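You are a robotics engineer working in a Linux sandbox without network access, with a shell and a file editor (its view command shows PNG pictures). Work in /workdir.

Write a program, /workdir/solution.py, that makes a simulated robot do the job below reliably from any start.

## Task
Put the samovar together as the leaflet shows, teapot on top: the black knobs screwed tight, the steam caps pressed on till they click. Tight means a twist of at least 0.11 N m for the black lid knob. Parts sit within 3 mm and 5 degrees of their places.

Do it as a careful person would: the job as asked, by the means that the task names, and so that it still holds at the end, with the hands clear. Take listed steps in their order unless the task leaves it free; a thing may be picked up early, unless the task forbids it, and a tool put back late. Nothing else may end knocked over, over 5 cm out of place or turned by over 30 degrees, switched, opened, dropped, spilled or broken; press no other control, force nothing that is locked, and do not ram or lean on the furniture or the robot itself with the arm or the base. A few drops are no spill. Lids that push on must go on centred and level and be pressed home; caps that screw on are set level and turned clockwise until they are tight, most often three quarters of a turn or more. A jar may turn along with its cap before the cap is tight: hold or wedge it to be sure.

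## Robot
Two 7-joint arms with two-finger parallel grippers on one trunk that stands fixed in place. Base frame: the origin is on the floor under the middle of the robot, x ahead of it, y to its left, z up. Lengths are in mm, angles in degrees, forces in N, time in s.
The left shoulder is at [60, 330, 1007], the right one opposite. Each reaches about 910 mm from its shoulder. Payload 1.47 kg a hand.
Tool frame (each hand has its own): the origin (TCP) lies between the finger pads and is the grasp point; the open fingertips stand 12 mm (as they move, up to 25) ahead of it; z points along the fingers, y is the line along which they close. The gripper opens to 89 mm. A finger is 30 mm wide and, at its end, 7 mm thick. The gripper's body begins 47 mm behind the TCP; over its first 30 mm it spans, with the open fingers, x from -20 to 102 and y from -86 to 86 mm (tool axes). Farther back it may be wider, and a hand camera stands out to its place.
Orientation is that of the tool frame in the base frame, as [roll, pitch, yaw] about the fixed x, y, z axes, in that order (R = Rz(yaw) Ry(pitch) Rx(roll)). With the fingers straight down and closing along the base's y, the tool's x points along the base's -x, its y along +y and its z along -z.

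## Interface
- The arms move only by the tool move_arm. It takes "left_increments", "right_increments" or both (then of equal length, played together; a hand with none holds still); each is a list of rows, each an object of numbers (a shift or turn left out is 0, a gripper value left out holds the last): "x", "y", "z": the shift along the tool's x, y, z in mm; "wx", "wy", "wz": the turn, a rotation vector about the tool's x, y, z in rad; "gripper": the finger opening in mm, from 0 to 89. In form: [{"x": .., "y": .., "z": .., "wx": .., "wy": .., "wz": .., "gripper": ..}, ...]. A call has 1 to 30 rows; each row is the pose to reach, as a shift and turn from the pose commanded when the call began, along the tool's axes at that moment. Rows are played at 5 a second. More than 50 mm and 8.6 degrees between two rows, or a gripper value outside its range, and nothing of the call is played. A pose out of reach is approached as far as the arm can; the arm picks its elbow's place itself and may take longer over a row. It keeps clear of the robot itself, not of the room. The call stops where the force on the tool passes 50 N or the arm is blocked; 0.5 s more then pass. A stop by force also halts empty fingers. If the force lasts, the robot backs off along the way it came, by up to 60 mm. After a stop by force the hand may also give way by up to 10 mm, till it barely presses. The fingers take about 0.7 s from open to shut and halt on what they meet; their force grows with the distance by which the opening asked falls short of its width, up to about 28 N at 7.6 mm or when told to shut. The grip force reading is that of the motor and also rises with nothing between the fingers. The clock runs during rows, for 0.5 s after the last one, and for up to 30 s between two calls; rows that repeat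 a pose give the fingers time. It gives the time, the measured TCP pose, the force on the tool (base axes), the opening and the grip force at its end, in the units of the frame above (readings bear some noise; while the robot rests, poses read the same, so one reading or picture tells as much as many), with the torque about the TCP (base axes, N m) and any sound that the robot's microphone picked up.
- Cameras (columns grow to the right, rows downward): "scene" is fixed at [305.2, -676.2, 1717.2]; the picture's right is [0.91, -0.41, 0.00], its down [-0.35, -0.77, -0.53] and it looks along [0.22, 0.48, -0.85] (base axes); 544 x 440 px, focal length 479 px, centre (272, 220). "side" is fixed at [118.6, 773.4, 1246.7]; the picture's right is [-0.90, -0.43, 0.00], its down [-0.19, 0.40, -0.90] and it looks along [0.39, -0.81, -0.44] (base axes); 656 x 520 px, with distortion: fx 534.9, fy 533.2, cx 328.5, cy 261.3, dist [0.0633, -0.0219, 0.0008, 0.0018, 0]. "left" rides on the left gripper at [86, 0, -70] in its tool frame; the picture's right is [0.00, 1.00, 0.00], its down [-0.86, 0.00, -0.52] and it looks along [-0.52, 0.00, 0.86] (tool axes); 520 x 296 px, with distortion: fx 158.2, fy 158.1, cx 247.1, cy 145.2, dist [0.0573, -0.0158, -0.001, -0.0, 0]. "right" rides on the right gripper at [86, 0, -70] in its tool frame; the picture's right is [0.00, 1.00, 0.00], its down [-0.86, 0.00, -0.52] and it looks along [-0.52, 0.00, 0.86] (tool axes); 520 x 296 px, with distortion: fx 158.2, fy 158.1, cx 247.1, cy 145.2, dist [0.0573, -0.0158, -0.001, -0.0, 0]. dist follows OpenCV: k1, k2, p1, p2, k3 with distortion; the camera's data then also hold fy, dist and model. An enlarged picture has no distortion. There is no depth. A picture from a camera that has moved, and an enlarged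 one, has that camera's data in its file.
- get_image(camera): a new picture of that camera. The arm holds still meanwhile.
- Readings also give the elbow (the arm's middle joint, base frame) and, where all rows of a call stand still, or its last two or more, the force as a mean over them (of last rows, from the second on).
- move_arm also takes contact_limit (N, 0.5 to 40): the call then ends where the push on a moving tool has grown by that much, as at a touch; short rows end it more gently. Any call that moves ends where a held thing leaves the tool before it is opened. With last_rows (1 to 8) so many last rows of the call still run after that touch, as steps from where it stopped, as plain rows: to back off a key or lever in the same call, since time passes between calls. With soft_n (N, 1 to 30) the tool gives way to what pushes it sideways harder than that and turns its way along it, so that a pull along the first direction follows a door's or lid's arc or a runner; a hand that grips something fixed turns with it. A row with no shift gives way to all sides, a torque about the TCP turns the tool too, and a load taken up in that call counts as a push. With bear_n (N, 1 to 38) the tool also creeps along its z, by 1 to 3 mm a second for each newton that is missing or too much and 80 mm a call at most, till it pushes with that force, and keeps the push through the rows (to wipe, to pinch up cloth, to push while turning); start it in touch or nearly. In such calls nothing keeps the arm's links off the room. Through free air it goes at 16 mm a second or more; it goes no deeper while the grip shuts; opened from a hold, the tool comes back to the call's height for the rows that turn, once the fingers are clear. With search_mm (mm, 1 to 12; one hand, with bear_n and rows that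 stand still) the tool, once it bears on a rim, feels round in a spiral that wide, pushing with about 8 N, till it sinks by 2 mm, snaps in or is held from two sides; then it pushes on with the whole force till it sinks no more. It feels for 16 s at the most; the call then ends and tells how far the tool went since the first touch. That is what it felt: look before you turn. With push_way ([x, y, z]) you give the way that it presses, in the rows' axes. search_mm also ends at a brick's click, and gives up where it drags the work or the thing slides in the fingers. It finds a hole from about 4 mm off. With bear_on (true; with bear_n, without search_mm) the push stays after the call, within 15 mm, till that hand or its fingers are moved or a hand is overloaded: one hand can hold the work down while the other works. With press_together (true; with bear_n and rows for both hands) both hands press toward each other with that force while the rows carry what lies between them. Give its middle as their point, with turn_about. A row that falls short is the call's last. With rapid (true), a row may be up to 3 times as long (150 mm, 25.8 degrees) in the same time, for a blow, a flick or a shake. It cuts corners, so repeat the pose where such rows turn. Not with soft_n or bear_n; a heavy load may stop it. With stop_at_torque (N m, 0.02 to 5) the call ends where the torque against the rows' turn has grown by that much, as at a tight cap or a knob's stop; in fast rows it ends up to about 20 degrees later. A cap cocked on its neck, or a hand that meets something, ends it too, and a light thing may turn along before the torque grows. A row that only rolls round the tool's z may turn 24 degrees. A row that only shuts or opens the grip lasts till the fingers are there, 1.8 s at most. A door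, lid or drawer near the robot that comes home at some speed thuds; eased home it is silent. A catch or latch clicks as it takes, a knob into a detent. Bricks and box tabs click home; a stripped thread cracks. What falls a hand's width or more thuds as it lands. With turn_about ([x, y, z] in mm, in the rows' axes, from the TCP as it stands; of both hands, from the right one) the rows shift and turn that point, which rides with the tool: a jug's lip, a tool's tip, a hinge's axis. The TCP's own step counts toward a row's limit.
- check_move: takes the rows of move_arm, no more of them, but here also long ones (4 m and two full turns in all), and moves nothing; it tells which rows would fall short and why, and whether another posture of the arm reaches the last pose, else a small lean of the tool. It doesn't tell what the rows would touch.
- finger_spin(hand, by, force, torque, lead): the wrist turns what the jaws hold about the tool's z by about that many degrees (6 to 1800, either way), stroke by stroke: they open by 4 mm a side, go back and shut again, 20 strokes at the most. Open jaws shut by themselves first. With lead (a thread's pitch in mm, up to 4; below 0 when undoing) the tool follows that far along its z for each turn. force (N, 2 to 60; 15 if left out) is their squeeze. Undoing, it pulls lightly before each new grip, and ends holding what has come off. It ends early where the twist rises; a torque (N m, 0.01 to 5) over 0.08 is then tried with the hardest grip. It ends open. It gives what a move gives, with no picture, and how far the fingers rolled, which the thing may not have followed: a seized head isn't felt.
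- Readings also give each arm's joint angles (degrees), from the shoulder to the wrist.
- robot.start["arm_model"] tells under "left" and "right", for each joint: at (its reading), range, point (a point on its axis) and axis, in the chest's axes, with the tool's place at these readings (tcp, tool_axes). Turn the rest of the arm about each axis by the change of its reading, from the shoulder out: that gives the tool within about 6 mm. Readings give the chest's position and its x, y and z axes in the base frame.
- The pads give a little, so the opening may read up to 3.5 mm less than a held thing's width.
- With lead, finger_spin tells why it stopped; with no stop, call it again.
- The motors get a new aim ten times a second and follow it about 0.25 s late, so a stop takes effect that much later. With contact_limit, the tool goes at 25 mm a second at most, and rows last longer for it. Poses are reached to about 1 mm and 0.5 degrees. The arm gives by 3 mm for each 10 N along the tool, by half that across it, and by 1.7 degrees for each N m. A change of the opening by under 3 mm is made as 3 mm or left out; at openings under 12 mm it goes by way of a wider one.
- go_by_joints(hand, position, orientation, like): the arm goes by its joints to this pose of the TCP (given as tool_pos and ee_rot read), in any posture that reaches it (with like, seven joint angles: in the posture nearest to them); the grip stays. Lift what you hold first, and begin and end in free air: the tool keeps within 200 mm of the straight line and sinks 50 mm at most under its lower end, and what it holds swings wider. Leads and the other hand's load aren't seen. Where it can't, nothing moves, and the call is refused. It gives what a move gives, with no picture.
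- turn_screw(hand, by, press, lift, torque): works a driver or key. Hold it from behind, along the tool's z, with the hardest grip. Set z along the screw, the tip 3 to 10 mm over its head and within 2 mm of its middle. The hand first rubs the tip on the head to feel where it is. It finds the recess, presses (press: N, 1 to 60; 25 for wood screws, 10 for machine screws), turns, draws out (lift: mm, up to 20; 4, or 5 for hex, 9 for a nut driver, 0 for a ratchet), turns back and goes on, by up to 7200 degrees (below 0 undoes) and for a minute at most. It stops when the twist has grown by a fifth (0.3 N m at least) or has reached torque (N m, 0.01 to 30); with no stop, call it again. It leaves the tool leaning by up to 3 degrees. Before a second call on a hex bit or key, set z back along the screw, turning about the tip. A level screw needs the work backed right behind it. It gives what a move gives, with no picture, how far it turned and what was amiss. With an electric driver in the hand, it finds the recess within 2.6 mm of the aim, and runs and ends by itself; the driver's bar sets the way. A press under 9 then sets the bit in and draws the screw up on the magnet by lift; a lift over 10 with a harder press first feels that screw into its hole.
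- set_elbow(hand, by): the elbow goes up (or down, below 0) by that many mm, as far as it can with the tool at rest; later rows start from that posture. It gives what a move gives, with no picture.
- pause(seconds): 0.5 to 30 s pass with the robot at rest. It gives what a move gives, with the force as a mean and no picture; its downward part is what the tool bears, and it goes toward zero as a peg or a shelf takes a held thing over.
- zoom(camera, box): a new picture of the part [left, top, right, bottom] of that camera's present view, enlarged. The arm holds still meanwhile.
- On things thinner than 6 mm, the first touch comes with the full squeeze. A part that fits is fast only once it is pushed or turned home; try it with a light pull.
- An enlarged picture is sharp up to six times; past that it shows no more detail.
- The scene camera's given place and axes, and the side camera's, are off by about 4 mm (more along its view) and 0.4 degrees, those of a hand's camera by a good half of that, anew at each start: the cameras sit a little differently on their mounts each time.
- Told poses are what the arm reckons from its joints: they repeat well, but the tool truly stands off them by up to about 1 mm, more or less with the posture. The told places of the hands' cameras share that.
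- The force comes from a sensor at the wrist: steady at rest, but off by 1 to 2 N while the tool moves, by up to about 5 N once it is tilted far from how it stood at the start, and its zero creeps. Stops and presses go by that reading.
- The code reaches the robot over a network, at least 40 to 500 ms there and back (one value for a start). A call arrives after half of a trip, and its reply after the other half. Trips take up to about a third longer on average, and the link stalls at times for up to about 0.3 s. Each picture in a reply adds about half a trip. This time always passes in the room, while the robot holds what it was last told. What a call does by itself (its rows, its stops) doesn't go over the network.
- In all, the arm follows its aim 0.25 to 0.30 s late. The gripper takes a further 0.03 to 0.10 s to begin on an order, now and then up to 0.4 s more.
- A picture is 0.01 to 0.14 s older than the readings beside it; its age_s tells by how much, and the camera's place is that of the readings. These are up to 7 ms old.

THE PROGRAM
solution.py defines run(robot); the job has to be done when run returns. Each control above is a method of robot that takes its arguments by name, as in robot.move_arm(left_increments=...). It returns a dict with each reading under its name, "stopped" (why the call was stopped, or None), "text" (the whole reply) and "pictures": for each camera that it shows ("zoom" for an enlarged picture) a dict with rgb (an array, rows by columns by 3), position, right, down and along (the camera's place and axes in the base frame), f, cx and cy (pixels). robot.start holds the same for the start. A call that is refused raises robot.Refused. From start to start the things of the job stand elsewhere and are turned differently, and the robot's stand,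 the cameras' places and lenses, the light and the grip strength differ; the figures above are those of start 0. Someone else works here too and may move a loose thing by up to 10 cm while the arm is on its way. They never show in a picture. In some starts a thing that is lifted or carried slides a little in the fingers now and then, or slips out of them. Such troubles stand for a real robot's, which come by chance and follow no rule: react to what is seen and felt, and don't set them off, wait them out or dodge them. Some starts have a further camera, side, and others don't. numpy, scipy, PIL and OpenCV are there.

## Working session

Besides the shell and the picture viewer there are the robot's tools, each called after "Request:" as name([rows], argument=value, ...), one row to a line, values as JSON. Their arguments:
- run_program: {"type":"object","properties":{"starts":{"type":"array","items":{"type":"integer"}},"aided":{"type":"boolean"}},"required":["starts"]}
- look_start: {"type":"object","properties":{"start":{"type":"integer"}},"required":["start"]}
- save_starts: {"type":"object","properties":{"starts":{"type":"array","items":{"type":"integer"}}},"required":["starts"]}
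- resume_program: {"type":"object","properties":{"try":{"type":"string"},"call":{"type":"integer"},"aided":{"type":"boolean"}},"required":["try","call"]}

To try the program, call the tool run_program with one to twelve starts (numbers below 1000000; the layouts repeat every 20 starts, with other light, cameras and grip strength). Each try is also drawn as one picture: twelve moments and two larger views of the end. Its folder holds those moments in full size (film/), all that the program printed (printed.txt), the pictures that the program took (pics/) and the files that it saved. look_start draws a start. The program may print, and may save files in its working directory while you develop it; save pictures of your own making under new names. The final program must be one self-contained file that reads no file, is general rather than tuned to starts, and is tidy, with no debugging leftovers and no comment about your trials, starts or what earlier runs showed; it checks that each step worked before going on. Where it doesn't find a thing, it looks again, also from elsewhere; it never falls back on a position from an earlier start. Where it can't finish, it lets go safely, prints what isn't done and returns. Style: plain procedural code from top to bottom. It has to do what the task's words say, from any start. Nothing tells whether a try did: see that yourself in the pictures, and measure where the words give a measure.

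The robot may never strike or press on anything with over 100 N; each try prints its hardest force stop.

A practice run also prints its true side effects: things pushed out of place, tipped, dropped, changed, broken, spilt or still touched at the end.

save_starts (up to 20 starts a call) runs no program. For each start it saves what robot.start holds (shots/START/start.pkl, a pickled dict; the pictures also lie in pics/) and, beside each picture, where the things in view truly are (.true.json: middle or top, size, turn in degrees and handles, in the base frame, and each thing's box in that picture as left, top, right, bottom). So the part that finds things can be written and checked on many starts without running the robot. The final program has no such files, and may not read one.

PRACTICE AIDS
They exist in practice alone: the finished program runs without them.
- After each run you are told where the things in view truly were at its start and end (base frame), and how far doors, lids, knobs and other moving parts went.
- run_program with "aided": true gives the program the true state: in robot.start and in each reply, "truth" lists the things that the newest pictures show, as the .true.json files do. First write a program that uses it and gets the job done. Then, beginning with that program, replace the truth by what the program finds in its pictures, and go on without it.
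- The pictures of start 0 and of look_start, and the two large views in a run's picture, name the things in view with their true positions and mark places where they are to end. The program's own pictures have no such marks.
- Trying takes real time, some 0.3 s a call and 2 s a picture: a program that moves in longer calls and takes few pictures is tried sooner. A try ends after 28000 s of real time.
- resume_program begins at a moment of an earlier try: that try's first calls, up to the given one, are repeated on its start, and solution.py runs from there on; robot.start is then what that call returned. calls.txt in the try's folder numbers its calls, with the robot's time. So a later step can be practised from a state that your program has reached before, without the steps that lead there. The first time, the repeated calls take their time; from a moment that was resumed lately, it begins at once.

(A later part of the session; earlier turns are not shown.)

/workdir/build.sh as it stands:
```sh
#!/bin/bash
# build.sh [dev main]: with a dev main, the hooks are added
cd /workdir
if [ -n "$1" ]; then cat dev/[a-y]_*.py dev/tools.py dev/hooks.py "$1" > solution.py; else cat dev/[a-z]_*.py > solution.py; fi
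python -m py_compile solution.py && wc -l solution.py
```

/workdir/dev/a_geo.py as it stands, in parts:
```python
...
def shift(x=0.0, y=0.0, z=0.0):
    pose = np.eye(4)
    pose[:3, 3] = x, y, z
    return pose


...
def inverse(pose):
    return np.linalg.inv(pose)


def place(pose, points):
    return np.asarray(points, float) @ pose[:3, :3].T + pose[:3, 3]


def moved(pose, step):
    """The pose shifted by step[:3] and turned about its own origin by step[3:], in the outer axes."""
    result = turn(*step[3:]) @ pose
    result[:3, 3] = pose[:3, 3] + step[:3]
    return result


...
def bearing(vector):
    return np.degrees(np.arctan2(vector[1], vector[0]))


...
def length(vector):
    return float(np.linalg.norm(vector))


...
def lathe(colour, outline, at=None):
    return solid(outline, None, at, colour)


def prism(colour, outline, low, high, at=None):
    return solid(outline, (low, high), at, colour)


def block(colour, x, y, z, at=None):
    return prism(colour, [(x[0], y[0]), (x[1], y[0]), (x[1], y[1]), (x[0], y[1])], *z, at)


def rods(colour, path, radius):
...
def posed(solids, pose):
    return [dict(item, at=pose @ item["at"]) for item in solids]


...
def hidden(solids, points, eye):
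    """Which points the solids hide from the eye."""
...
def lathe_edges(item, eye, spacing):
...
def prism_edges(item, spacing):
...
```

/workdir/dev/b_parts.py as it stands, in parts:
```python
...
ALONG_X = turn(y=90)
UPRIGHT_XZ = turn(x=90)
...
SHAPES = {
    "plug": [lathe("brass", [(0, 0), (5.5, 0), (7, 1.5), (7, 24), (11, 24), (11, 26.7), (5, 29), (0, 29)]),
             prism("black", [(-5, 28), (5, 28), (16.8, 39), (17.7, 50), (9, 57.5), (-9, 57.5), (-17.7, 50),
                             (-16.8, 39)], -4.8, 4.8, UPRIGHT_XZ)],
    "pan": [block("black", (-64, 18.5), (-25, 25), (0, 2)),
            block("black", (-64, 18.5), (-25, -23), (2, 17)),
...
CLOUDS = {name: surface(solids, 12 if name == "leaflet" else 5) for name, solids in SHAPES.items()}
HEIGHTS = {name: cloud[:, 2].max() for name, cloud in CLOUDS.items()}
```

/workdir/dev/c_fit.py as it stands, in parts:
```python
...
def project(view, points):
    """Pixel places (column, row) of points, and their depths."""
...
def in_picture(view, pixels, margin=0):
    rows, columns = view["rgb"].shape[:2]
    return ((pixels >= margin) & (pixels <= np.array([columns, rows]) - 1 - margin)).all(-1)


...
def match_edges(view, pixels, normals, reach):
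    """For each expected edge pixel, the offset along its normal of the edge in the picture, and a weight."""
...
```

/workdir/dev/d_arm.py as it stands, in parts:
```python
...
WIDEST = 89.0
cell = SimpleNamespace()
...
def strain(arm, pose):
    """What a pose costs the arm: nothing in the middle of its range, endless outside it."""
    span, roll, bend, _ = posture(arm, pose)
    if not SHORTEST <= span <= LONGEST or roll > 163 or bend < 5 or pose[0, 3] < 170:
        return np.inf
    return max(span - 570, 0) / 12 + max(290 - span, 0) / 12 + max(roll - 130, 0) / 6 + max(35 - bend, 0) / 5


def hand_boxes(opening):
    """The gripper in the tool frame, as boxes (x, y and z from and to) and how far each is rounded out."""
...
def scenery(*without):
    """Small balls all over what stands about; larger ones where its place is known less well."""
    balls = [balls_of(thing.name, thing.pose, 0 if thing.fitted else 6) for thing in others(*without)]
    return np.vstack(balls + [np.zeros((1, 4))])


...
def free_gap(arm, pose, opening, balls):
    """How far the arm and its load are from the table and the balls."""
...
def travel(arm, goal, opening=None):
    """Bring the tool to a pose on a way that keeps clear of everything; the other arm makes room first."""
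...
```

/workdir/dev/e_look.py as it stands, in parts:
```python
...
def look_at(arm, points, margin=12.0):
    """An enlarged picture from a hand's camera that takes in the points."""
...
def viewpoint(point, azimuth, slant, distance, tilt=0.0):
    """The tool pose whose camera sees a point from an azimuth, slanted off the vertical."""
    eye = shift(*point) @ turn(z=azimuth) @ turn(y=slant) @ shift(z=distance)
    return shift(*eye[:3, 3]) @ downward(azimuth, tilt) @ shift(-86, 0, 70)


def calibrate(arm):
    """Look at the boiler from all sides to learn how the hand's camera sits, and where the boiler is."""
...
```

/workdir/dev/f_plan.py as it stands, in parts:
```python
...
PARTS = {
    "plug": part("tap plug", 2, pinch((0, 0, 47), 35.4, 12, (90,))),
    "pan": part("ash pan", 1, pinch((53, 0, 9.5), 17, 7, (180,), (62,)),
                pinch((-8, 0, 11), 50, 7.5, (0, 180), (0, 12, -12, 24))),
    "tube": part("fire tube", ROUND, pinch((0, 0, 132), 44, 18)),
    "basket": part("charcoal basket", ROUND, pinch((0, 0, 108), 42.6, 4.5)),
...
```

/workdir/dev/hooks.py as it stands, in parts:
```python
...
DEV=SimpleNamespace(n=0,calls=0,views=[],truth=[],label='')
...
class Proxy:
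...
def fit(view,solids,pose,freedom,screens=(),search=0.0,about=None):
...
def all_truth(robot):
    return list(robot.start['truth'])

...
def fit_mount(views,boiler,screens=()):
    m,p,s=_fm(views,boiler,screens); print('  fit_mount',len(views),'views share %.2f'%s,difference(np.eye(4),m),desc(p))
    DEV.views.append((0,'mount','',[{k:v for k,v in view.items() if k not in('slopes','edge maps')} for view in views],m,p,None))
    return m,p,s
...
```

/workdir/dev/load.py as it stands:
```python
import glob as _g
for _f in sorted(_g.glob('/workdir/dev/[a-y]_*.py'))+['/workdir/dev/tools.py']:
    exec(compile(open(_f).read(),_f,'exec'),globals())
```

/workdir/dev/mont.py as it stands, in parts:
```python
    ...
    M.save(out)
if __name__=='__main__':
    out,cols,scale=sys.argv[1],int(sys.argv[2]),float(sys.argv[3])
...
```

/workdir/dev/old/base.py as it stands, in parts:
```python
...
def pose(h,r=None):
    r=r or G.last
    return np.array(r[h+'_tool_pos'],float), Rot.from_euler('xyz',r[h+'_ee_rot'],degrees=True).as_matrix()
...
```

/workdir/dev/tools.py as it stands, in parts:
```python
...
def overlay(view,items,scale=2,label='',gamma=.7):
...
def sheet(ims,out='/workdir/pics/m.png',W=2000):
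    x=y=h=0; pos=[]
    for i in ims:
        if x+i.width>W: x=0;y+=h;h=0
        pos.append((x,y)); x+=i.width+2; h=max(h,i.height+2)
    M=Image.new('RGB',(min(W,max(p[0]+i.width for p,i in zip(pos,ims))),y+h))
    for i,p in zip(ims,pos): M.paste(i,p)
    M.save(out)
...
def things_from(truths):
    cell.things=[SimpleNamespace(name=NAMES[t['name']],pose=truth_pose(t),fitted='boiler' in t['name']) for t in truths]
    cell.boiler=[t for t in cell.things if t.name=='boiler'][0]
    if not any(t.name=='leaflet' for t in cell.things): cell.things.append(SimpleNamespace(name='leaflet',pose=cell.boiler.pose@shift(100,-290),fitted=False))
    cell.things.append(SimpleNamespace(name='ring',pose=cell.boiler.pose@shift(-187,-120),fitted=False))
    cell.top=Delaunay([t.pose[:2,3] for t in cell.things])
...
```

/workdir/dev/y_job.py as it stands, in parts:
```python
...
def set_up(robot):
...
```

View /workdir/pics/m.png

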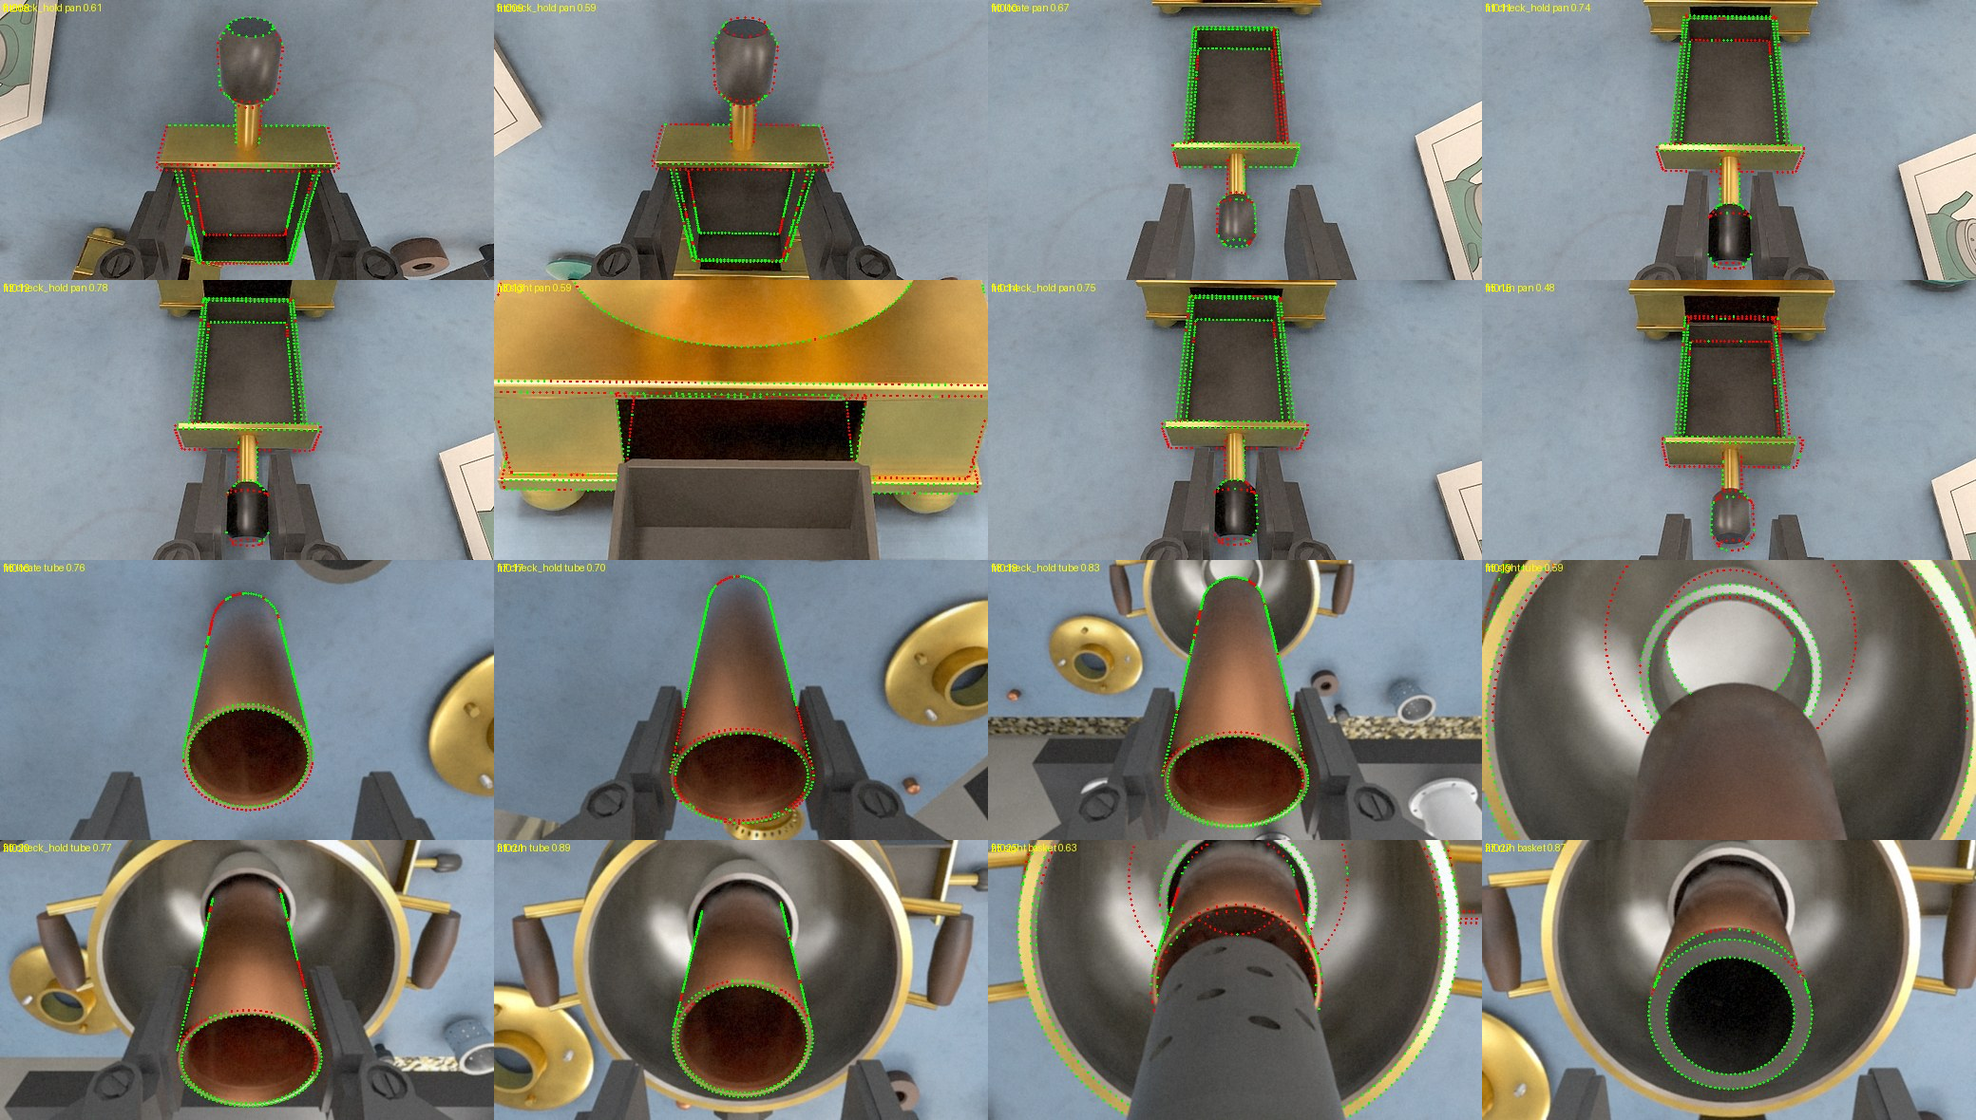

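```bash
cd /workdir; cat > test/m2.py <<'E'
import traceback
def run(robot):
    robot=Proxy(robot); set_up(robot); things_from(all_truth(robot)); out=[]
    def shot(arm,name,pose,pts,spin,slant,dist,absolute=False):
        mid=(pts.min(0)+pts.max(0))/2; balls=scenery(); az=spin+(0 if absolute else bearing(mid-arm.shoulder))
        for extra in (0,25,60):
            for daz in (0,15,-15):
                for t in (0,-10,10,-20,20):
                    T=viewpoint(mid,az+daz,slant,dist+extra,31-slant*0.8+t)
                    if strain(arm,T)<np.inf and free_gap(arm,T,WIDEST,balls)>14:
                        eye=(T@arm.mount)[:3,3]; scr=[s for th in cell.things if th.name!=name for s in posed(SHAPES[th.name],th.pose)]+[block("grey",b[0:2],b[2:4],b[4:6],T) for b in hand_boxes(89)[:9]]
                        if hidden(scr,pts[::max(1,len(pts)//40)],eye).mean()>.05: continue
                        try: travel(arm,T,WIDEST)
                        except Trouble as e: print(e); continue
                        v=look_at(arm,pts,4); out.append((name,pose,v,arm.pose,arm.mount)); return
        print('no view',name,spin,slant)
    try:
        cell.working=cell.arms['left']
        for h in ('right','left'):
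            arm=cell.arms[h]; calibrate(arm); seen=set(); B=cell.boiler.pose
            for th in cell.things:
                if th.name not in PARTS or th.name in seen or (th.pose[1,3]>B[1,3])!=(h=='left'): continue
                seen.add(th.name); pts=place(th.pose,CLOUDS[th.name]); d=max(115,np.ptp(pts,axis=0).max()*1.35)
                for spin,slant in ((-150,45),(-110,70),(-70,25),(-30,60),(10,5),(50,45),(90,72),(140,30)): shot(arm,th.name,th.pose,pts,spin,slant,d)
            box=lambda c,r: place(B,np.array(c)+np.array(r)*np.vstack([np.eye(3),-np.eye(3)]))
            for az,sl in ((150,20),(210,50),(120,70),(240,75),(200,10)): shot(arm,'boiler',B,box((-112,0,85),32),az,sl,130,True)
            for az,sl in ((0,5),(90,15),(200,18),(290,15)): shot(arm,'boiler',B,box((0,0,110),30),az,sl,190,True)
            if h=='right':
                for az,sl in ((270,75),(270,50),(245,65),(295,65),(225,75),(180,75)): shot(arm,'boiler',B,box((0,-52,22),(56,10,20)),az,sl,160,True)
    except Exception: traceback.print_exc(file=sys.stdout)
    pickle.dump((out,DEV.views),open('views.pkl','wb')); print(len(out))
E
./build.sh test/m2.py
```

```text
1228 solution.py
```

Request:
run_program(starts=[3], aided=true)

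```text
start 3: the program ran to its end; ended at 608 s after 265 calls; force stops 0; side effects: none; picture: runs/010_start3/film.png
truly, at the start (base frame, mm): ash pan middle [480.0, -336.0, 749.0], turned 170.0 degrees; samovar tap plug middle [502.0, -451.0, 769.0], turned 29.0 degrees; copper fire tube middle [525.0, 389.0, 812.0], turned -17.0 degrees; charcoal basket middle [669.0, 134.0, 796.0], turned 70.0 degrees; brass samovar lid middle [356.0, 197.0, 755.0], turned -88.0 degrees; brass teapot crown middle [621.0, 290.0, 765.0], turned 11.0 degrees; green teapot middle [306.0, -420.0, 771.0], turned 40.0 degrees; tea strainer middle [441.0, -520.0, 762.0], turned -7.0 degrees; green teapot lid middle [299.0, -101.0, 755.0], turned -2.0 degrees; black lid knob middle [664.0, 64.0, 753.0], turned -133.0 degrees; black lid knob middle [573.0, 194.0, 753.0], turned 113.0 degrees; copper steam cap middle [601.0, 365.0, 748.0], turned -99.0 degrees; copper steam cap middle [272.0, 35.0, 748.0], turned 14.0 degrees; brass samovar boiler middle [458.0, -60.0, 827.0], turned -90.0 degrees; samovar leaflet middle [694.0, -390.0, 873.0], turned -90.0 degrees
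truly, at the end (base frame, mm): ash pan middle [480.0, -336.0, 749.0], turned 170.0 degrees; samovar tap plug middle [502.0, -451.0, 769.0], turned 29.0 degrees; copper fire tube middle [525.0, 389.0, 812.0], turned -17.0 degrees; charcoal basket middle [669.0, 134.0, 796.0], turned 70.0 degrees; brass samovar lid middle [356.0, 197.0, 755.0], turned -88.0 degrees; brass teapot crown middle [621.0, 290.0, 765.0], turned 11.0 degrees; green teapot middle [306.0, -420.0, 771.0], turned 40.0 degrees; tea strainer middle [441.0, -520.0, 762.0], turned -7.0 degrees; green teapot lid middle [299.0, -101.0, 755.0], turned -2.0 degrees; black lid knob middle [664.0, 64.0, 753.0], turned -133.0 degrees; black lid knob middle [573.0, 194.0, 753.0], turned 113.0 degrees; copper steam cap middle [601.0, 365.0, 748.0], turned -99.0 degrees; copper steam cap middle [272.0, 35.0, 748.0], turned 14.0 degrees; brass samovar boiler middle [458.0, -60.0, 827.0], turned -90.0 degrees; samovar leaflet middle [694.0, -390.0, 873.0], turned -90.0 degrees
  fit_mount 7 views share 0.77 [ 2.69 -0.03  3.32 -0.24  0.15  0.17] [494.3 -59.5 740.4 | az 0.1 lean 0.0]
no view teapot -150 45
no view teapot 10 5
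no view teapot lid -30 60
no view teapot lid 10 5
no view boiler 180 75
  fit_mount 7 views share 0.75 [ 1.48 -2.68 -0.06  0.15  0.17 -0.15] [495.0 -59.8 740.2 | az 0.1 lean 0.0]
no view basket -30 60
no view crown 90 72
no view knob -150 45
no view knob -110 70
no view knob -30 60
no view knob 50 45
no view knob 90 72
no view cap -150 45
no view cap -70 25
no view cap -30 60
no view cap 10 5
no view cap 90 72
no view cap 140 30
94
```

Request:
run_program(starts=[12], aided=true)

```text
start 12: the program ran to its end; ended at 605 s after 257 calls; force stops 0; side effects: none; picture: runs/011_start12/film.png
truly, at the start (base frame, mm): ash pan middle [429.0, -241.0, 749.0], turned -93.0 degrees; samovar tap plug middle [499.0, -239.0, 769.0], turned 57.0 degrees; copper fire tube middle [294.0, 354.0, 812.0], turned 78.0 degrees; charcoal basket middle [282.0, 435.0, 796.0], turned -122.0 degrees; brass samovar lid middle [421.0, 244.0, 755.0], turned -88.0 degrees; brass teapot crown middle [625.0, 110.0, 765.0], turned -113.0 degrees; green teapot middle [319.0, -288.0, 771.0], turned -94.0 degrees; tea strainer middle [474.0, -452.0, 762.0], turned 90.0 degrees; green teapot lid middle [242.0, -12.0, 755.0], turned -124.0 degrees; black lid knob middle [499.0, 123.0, 753.0], turned -13.0 degrees; black lid knob middle [282.0, 291.0, 753.0], turned -100.0 degrees; copper steam cap middle [280.0, 148.0, 748.0], turned 70.0 degrees; copper steam cap middle [335.0, 127.0, 748.0], turned -12.0 degrees; brass samovar boiler middle [408.0, -10.0, 827.0], turned -90.0 degrees
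truly, at the end (base frame, mm): ash pan middle [429.0, -241.0, 749.0], turned -93.0 degrees; samovar tap plug middle [499.0, -239.0, 769.0], turned 57.0 degrees; copper fire tube middle [294.0, 354.0, 812.0], turned 78.0 degrees; charcoal basket middle [282.0, 435.0, 796.0], turned -122.0 degrees; brass samovar lid middle [421.0, 244.0, 755.0], turned -88.0 degrees; brass teapot crown middle [625.0, 110.0, 765.0], turned -113.0 degrees; green teapot middle [319.0, -288.0, 771.0], turned -94.0 degrees; tea strainer middle [474.0, -452.0, 762.0], turned 90.0 degrees; green teapot lid middle [242.0, -12.0, 755.0], turned -124.0 degrees; black lid knob middle [499.0, 123.0, 753.0], turned -13.0 degrees; black lid knob middle [282.0, 291.0, 753.0], turned -100.0 degrees; copper steam cap middle [280.0, 148.0, 748.0], turned 70.0 degrees; copper steam cap middle [335.0, 127.0, 748.0], turned -12.0 degrees; brass samovar boiler middle [408.0, -10.0, 827.0], turned -90.0 degrees; samovar leaflet middle [638.0, -339.0, 873.0], turned -88.0 degrees
  fit_mount 7 views share 0.71 [-1.73 -0.4  -1.99 -0.15  0.1  -0.11] [444.6 -10.2 740.2 | az 0.0 lean 0.0]
no view pan -30 60
no view pan 90 72
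no view plug -30 60
no view plug 90 72
no view teapot -150 45
no view teapot 10 5
no view teapot lid -110 70
no view teapot lid -30 60
no view boiler 225 75
no view boiler 180 75
  fit_mount 7 views share 0.78 [ 0.59 -0.04 -3.52 -0.05  0.06 -0.05] [444.7 -11.2 740.5 | az -0.1 lean 0.0]
no view tube -150 45
no view tube 90 72
no view basket -150 45
no view basket -110 70
no view basket 10 5
no view crown -110 70
no view crown -30 60
no view knob -150 45
no view knob -110 70
no view knob -70 25
no view knob -30 60
no view knob 140 30
no view cap 10 5
89
```

```bash
cd /workdir; cat > test/data.py <<'E'
exec(open('dev/load.py').read())
def load_sets(runs=('010','011')):
    sets={}
    for r in runs:
        out,dv=pickle.load(open(glob.glob(f'runs/{r}_*/views.pkl')[0],'rb'))
        for name,pose,v,tool,mount in out:
            v['screens']=[block("grey",b[0:2],b[2:4],b[4:6],tool) for b in hand_boxes(89)[:9]]; v['tool']=tool
            sets.setdefault(name,{}).setdefault((r,tuple(pose[:3,3].round(1))),(pose,[]))[1].append(v)
    return {k:list(v.values()) for k,v in sets.items()}
def crop(I,view,pts,scale,m=14):
    px=(project(view,pts)[0]+.5)*scale; lo=(px.min(0)-m).clip(0); hi=np.minimum(px.max(0)+m,I.size)
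    return I.crop((*lo.astype(int),*hi.astype(int)))
E
cat > test/see.py <<'E'
exec(open('test/data.py').read())
S=load_sets(); ims=[]
for name in sys.argv[1:]:
    for pose,views in S[name]:
        for v in views:
            if (v['camera'][2,3]-pose[2,3]-HEIGHTS[name]/2)/length(v['camera'][:3,3]-pose[:3,3])>.55: continue
            p,s=fit(v,SHAPES[name],pose,(1,1,.3,0,0,1 if name in('pan','plug','teapot','lid') else 0),v['screens'],3)
            ims.append(crop(overlay(v,[(SHAPES[name],p,v['screens'])],1.6),v,place(p,CLOUDS[name]),1.6))
sheet(ims)
E
python test/see.py pan plug knob cap "teapot lid" 2>&1 | tail -5
```

```text
(no output)
```

View /workdir/pics/m.png

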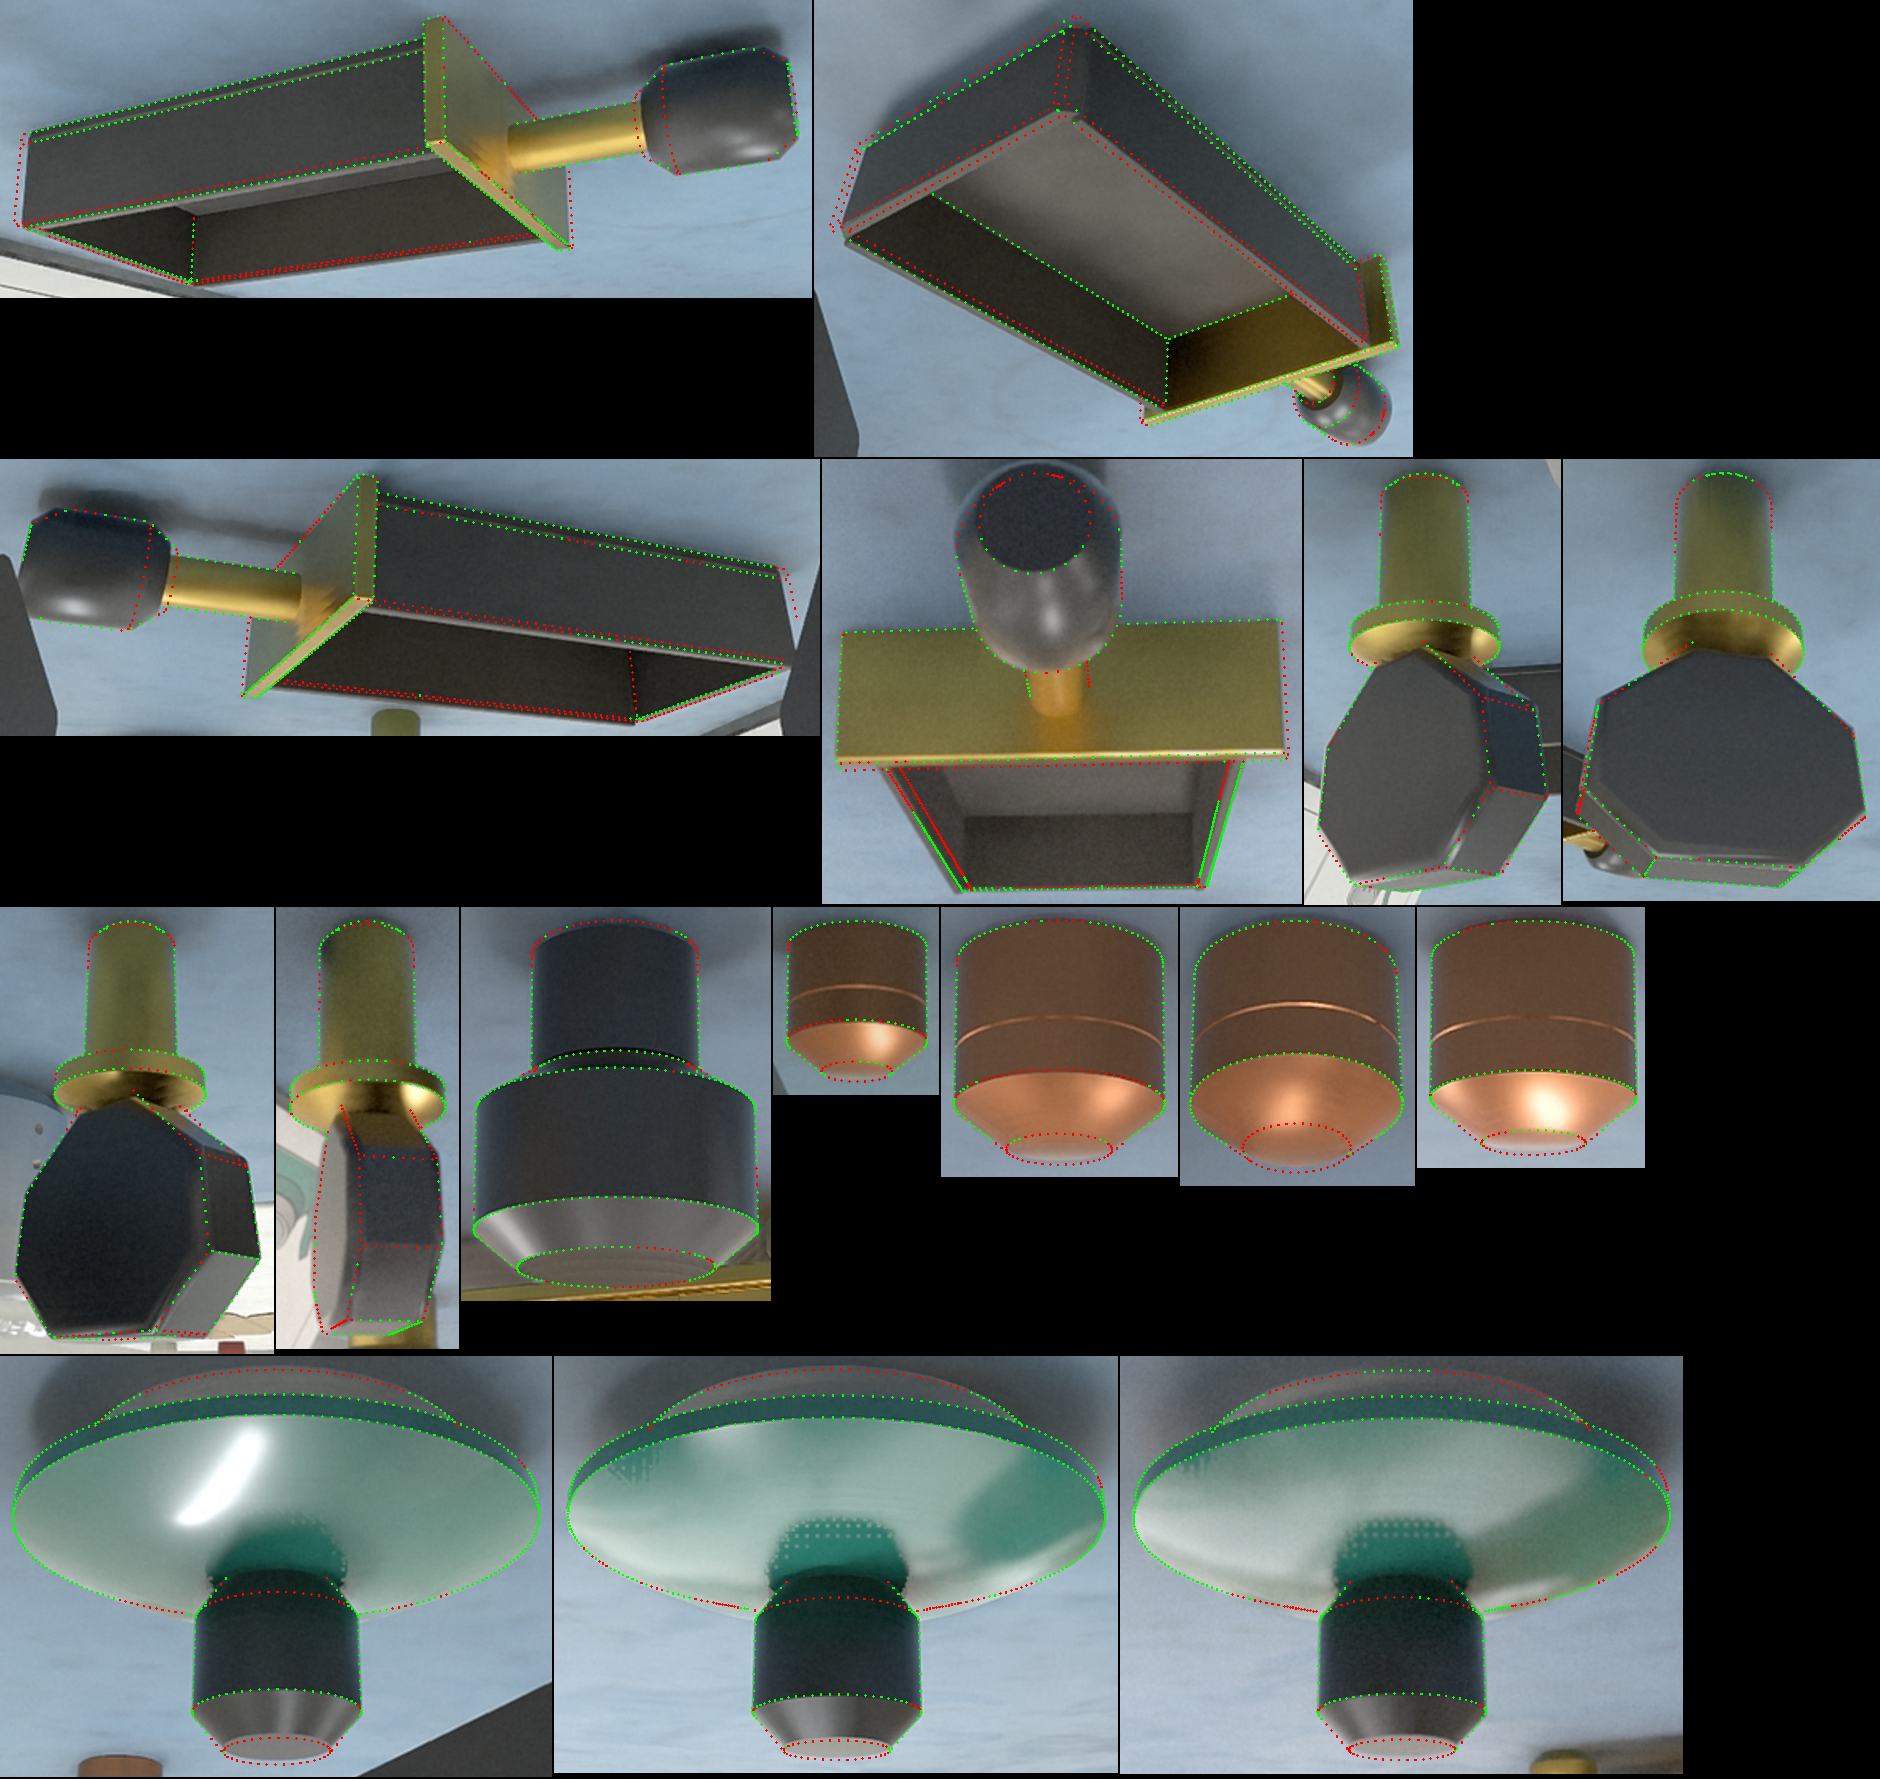

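```bash
cd /workdir; cat > test/refine.py <<'E'
exec(open('test/data.py').read())
import re
T={
'plug':'''[lathe("brass", [(0, 0), ({a=5.3}, 0), ({r=7}, {b=2}), ({r}, {c=24}), ({R=11}, {c}), ({R}, {d=26.7}), ({e=5}, {f=29}), (0, {f})]),
 prism("black", [(-{g=5}, {h=28}), ({g}, {h}), ({i=16.8}, {j=39}), ({k=17.7}, {l=50}), ({m=9}, {n=57.5}), (-{m}, {n}), (-{k}, {l}), (-{i}, {j})], -{t=4.8}, {t}, UPRIGHT_XZ)]''',
'pan':'''[block("black", (-{a=63}, {b=18.5}), (-{w=25}, {w}), (0, {f=2})),
 block("black", (-{a}, {b}), (-{w}, -{v=23}), ({f}, {h=18})), block("black", (-{a}, {b}), ({v}, {w}), ({f}, {h})),
 block("black", (-{a}, -{c=61}), (-{v}, {v}), ({f}, {h})),
 block("brass", ({b}, {d=21.5}), (-{p=29.6}, {p}), (0, {ph=19})),
 *rods("brass", [({d}, 0, {z=9.5}), ({k=43}, 0, {z})], {r=3.6}),
 lathe("black", [(0, {k}), ({k1=5}, {k}), ({R=8.5}, {k2=47}), ({R}, {k3=60}), ({k4=5.5}, {e=64}), (0, {e})], shift(z={z}) @ ALONG_X)]''',
'tube':'[lathe("copper", [({a=20.4}, 0), ({b=22}, 0), ({b}, {h=145}), ({a}, {h})])]',
'basket':'[lathe("black", [(0, 0), ({a=17}, 0), ({b=18.5}, {c=2}), ({b}, {d=102}), ({R=21.3}, {d}), ({R}, {h=112}), ({r=16.7}, {h}), ({r}, 3), (0, 3)])]',
'lid':'''[lathe("brass", [(57, 0), ({a=59.5}, 0), ({a}, {b=6}), ({R=66}, {b}), ({R}, {c=8.5}), (48, 10.5), ({d=26.7}, {e=11.5}), ({f=26}, {h=30}), ({g=22.3}, {h}), ({g}, {i=9}), (57, 6)]),
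 *[lathe("steel", [(0, 10), ({s=3}, 10), ({s}, {s1=20}), ({s2=2}, {s3=21.5}), (0, {s3})], shift(0,k*{S=48})) for k in (1,-1)],
 *[lathe("brass", [(0, 10), ({v=4}, 10), ({v}, {v1=18}), ({v2=2.8}, {v3=20}), (0, {v3})], shift(k*{V=48})) for k in (1,-1)]]''',
'knob':'[lathe("black", [(0, 0), ({a=7}, 0), ({a}, {b=11}), ({R=11.5}, {c=14}), ({R}, {d=24}), ({e=8}, {h=27}), (0, {h})])]',
'cap':'[lathe("copper", [(0, 0), ({R=8}, 0), ({R}, {a=11.5}), ({b=3.5}, {h=14.7}), (0, {h})])]',
'crown':'[lathe("brass", [({a=22.3}, 0), ({b=25.5}, 0), ({b}, {c=27}), ({d=35}, {e=33}), ({R=42.5}, {h=50}), ({f=39}, {h}), ({g=30.7}, {i=41}), ({j=30.6}, {k=36.2}), ({a}, {k})])]',
'teapot':'''[lathe("green", [(0, 0), ({a=29}, 0), ({a}, {b=6}), ({c=38.5}, {d=17}), ({R=41.5}, {e=30}), ({f=38.5}, {g=43}), ({n=27.5}, {i=53.5}), ({n}, {h=63}), ({m=25}, {h}), (24.5, 50), (36, 42), (39, 30), (26, 5), (0, 5)]),
 *rods("green", [(38, 0, {s0=24}), ({s1=54}, 0, {s2=30}), ({s3=61}, 0, {s4=47}), ({s5=70}, 0, {s6=60})], {sr=4.5}),
 *rods("green", [(-31, 0, {h0=50}), (-{h1=52}, 0, {h2=55}), (-{h3=63}, 0, {h4=46}), (-{h5=59}, 0, {h6=31}), (-40, 0, {h7=21})], {hr=4})]''',
'strainer':'[lathe("steel", [(0, 0), ({a=20}, 0), ({b=23}, {c=4}), ({b}, {d=34}), ({R=26.5}, {d}), ({R}, {h=44}), ({r=22}, {h}), ({q=21.5}, {s=4}), (0, 2)])]',
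'teapot lid':'''[lathe("green", [(0, 0), ({a=20}, 0), ({b=20.5}, {c=6}), ({R=26.5}, {c}), ({R}, {d=8}), ({e=18}, {f=11}), ({g=5.5}, {i=13}), (0, {i})]),
 lathe("black", [(0, {i}), ({g}, {i}), ({r=8}, {j=17}), ({r}, {k=26}), ({l=5}, {h=29.5}), (0, {h})])]''',
}
exec(open('test/templates.py').read())
def all_edges(solids,eye,spacing):
    P,W,L=[],[],[]
    for item in solids:
        own=place(inverse(item["at"]),eye)
        for spots,way,out in lathe_edges(item,own,spacing) if item['depth'] is None else prism_edges(item,spacing):
            out=out/np.linalg.norm(out,axis=-1,keepdims=True); way=way/np.linalg.norm(way,axis=-1,keepdims=True)
            P.append(place(item["at"],spots)); L.append(place(item["at"],spots+.4*out)); W.append(np.broadcast_to(way,spots.shape)@item["at"][:3,:3].T)
    return np.vstack(P),np.vstack(W),np.vstack(L)
def refine(name,sets,reaches=(5,4,3,3,2.5,2.5),prior=1.0):
    tpl=T[name]; d=dict((k,float(v)) for k,v in re.findall(r'\{(\w+)=([\d.]+)\}',tpl)); keys=list(d); x0=np.array([d[k] for k in keys]); x=x0.copy()
    text=lambda x,f='%r': re.sub(r'\{(\w+)(=[\d.]+)?\}',lambda m:f%float(x[keys.index(m[1])]),tpl)
    build=lambda x: eval(text(x))
    views=[(i,v) for i,(p,vs) in enumerate(sets) for v in vs]; poses=[p.copy() for p,_ in sets]; K=len(keys); I=len(sets)
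    slack=np.zeros((len(views),3)); inst=np.zeros((I,4)); yaw=name in('pan','plug','teapot','lid','boiler')
    sig=np.r_[[prior]*K,[1,1,.25,1 if yaw else 1e-4]*I,[.35]*3*len(views)]
    pose_of=lambda j: moved(poses[views[j][0]],np.r_[inst[views[j][0],:3]+slack[j],0,0,inst[views[j][0],3]])
    for j,(i,v) in enumerate(views): slack[j]=(fit(v,build(x),poses[i],(.7,.7,.5,0,0,0),v['screens'],1.5)[0]-poses[i])[:3,3]
    for reach in reaches:
        S=build(x); Sp=[build(x+np.eye(K)[k]*1e-4) for k in range(K)]; A=[];O=[];Wt=[]
        for j,(i,v) in enumerate(views):
            Tp=pose_of(j); eye=place(inverse(Tp),v['camera'][:3,3]); sp=5.03*length(eye-[0,0,HEIGHTS[name]/2])/v['f']
            P,W,L=all_edges(S,eye,sp); px,dep=project(v,place(Tp,P)); way=project(v,place(Tp,P+.2*W))[0]-px; sz=np.linalg.norm(way,axis=1)
            keep=in_picture(v,px,3)&(sz>.04*v['f']/dep); keep[keep]=~hidden(S+posed(v['screens'],inverse(Tp)),L[keep],eye)
            n=(way[:,::-1]*[1,-1])[keep]/sz[keep,None]; o,w=match_edges(v,px[keep],n,reach); a=np.zeros((keep.sum(),len(sig)))
            for k in range(K):
                Q=all_edges(Sp[k],eye,sp)[0]
                if len(Q)==len(P): a[:,k]=(((project(v,place(Tp,Q[keep]))[0]-px[keep])*n).sum(1)*1e4).clip(-40,40)
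            for k,e in enumerate(np.eye(6)[[0,1,2,5]]):
                g=((project(v,place(moved(Tp,e*.01),P[keep]))[0]-px[keep])*n).sum(1)*100; a[:,K+4*i+k]=g
                if k<3: a[:,K+4*I+3*j+k]=g
            A.append(a);O.append(o);Wt.append(w)
        A=np.vstack(A)*sig;O=np.concatenate(O);Wt=np.concatenate(Wt); cur=np.r_[x-x0,inst.ravel(),slack.ravel()]/sig; st=np.zeros(len(sig))
        for _ in range(8):
            tr=Wt/(1+((O-A@st)/(.35*reach))**2)**2/6
            H=A.T@(A*tr[:,None])+np.eye(len(sig)); st=np.linalg.solve(H,A.T@(O*tr)-cur)
        share=(Wt*(abs(O-A@st)<1.3)).mean(); sd=np.sqrt(np.diag(np.linalg.inv(H)))*sig
        st=st*sig; x=x+st[:K]; inst+=st[K:K+4*I].reshape(I,4); slack+=st[K+4*I:].reshape(-1,3)
    print(name,'views',len(views),'share %.2f'%share,'slack rms',slack.std(0),'inst',inst.round(1).tolist()); print('  ',' '.join('%s=%.2f%s'%(k,a,'?' if s>.25 else '') for k,a,s in zip(keys,x,sd)),flush=True)
    S=build(x); return [(v,S,pose_of(j)) for j,(i,v) in enumerate(views)],text(x.round(1),'%g')
if __name__=='__main__':
    SS=load_sets()
    for name in sys.argv[1:]:
        res,txt=refine(name,SS[name]); pickle.dump((txt,[(S,p) for v,S,p in res]),open(f'pics/ref_{name}.pkl','wb'))
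E
touch test/templates.py; export OMP_NUM_THREADS=1; (python test/refine.py pan plug knob cap tube basket >/tmp/a.txt 2>&1 & python test/refine.py lid crown teapot strainer "teapot lid" > /tmp/b.txt 2>&1; wait); tail -qn 14 /tmp/a.txt /tmp/b.txt | cut -c1-330
```

```text
pan views 14 share 0.75 slack rms [0.17 0.2  0.14] inst [[-0.4, 0.4, 0.1, 0.2], [-0.6, 0.2, -0.1, -0.2]]
   a=63.81? b=18.36? w=25.25 f=2.13 v=23.42 h=18.18 c=61.23? d=21.23? p=29.81 ph=18.68 z=9.59 k=43.39? r=3.70 k1=5.82 R=8.16 k2=46.63? k3=61.40? k4=5.62 e=64.34?
plug views 14 share 0.66 slack rms [0.24 0.21 0.14] inst [[-0.2, 0.7, 0.1, 0.6], [-0.1, -0.1, -0.2, -0.0]]
   a=5.58? r=6.87 b=1.28 c=23.93 R=10.97 d=26.82 e=5.00? f=29.00? g=4.55? h=28.63? i=16.57 j=37.62 k=17.98 l=49.80 m=9.02 n=57.78 t=4.93
knob views 6 share 0.92 slack rms [0.12 0.16 0.09] inst [[0.1, 0.1, 0.1, -0.0], [-0.1, -1.6, 0.2, 0.0]]
   a=6.89 b=10.77 R=11.47 c=13.76 d=23.75 e=7.99 h=26.81
cap views 9 share 0.84 slack rms [0.33 0.17 0.21] inst [[-0.3, 0.5, 0.1, 0.0], [-0.1, -1.5, 0.3, -0.0]]
   R=7.97 a=11.67 b=3.71 h=14.82
tube views 14 share 0.81 slack rms [0.18 0.16 0.11] inst [[0.0, 0.3, 0.1, 0.0], [0.7, -0.8, 0.1, -0.0]]
   a=20.59 b=21.84 h=144.92
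basket views 12 share 0.91 slack rms [0.1  0.11 0.14] inst [[0.5, -0.3, -0.0, 0.0], [0.7, -0.7, 0.1, -0.0]]
   a=15.83? b=18.60 c=3.02? d=100.22 R=21.37 h=112.17 r=16.81
lid views 16 share 0.87 slack rms [0.2  0.15 0.18] inst [[0.2, -0.2, 0.0, 0.5], [0.0, -0.9, 0.2, -0.0]]
   a=57.38 b=7.01 R=65.88 c=8.99 d=26.90 e=11.03 f=25.94 h=30.04 g=22.32 i=8.31 s=2.99 s1=19.80 s2=1.91 s3=21.19 S=47.94 v=3.99 v1=17.92 v2=2.93 v3=19.07 V=47.97
crown views 13 share 0.90 slack rms [0.14 0.15 0.21] inst [[0.6, -0.5, 0.3, 0.0], [-0.4, -1.8, -0.1, -0.0]]
   a=22.33 b=25.87 c=27.83? d=35.69 e=35.57? R=42.45 h=49.92 f=38.90 g=30.90 i=40.90 j=30.89 k=35.95
teapot views 12 share 0.60 slack rms [0.15 0.13 0.1 ] inst [[-0.1, 0.5, 0.1, 0.1], [-0.3, -0.2, -0.0, -0.2]]
   a=28.64 b=6.18 c=38.44 d=15.56 R=41.14 e=29.65? f=39.70 g=40.49 n=27.46 i=52.94 h=62.85 m=25.23 s0=24.15? s1=54.38? s2=30.19? s3=59.88? s4=47.54? s5=69.70? s6=60.24? sr=4.20 h0=50.05? h1=51.86? h2=54.99? h3=62.76? h4=45.39? h5=59.42? h6=30.70? h7=20.68? hr=4.05
strainer views 16 share 0.88 slack rms [0.18 0.21 0.12] inst [[-0.7, 0.7, 0.1, -0.0], [0.1, 0.1, -0.0, 0.0]]
   a=18.95 b=23.18 c=4.90 d=33.87 R=26.45 h=43.84 r=21.83 q=20.80 s=5.12
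teapot lid views 12 share 0.86 slack rms [0.15 0.19 0.13] inst [[-0.4, -0.3, 0.2, -0.0], [0.0, 0.3, 0.0, 0.0]]
   a=19.23 b=20.50? c=6.77 R=26.40 d=8.76 e=18.00? f=11.00? g=5.08? i=13.52? r=7.94 j=17.71 k=26.65 l=4.97 h=29.73
```

```bash
cd /workdir; cat > test/see2.py <<'E'
exec(open('test/data.py').read())
SS=load_sets(); ims=[]
for arg in sys.argv[1:]:
    name,lo,hi,n,sc=(arg.split(':')+['0','.6','3','1.3'][arg.count(':'):]); txt,res=pickle.load(open(f'pics/ref_{name}.pkl','rb')); k=0
    for v,(S,p) in zip([v for _,vs in SS[name] for v in vs],res):
        e=v['camera'][:3,3]-p[:3,3]-[0,0,HEIGHTS[name]/2]
        if float(lo)<=e[2]/length(e)<=float(hi) and k<int(n):
            k+=1; ims.append(crop(overlay(v,[(S,p,v['screens'])],float(sc)),v,place(p,CLOUDS[name]),float(sc)).rotate(180))
sheet(ims)
E
python test/see2.py lid:0:.6:2:1.8 crown:0:.6:2:1.5 teapot:0:.6:3:1.6 teapot:.6:1:1:1.6 basket:0:.6:2:1.6 strainer:0:.6:1:1.4 plug:0:.8:3:1.4 2>&1 | tail -3
```

```text
(no output)
```

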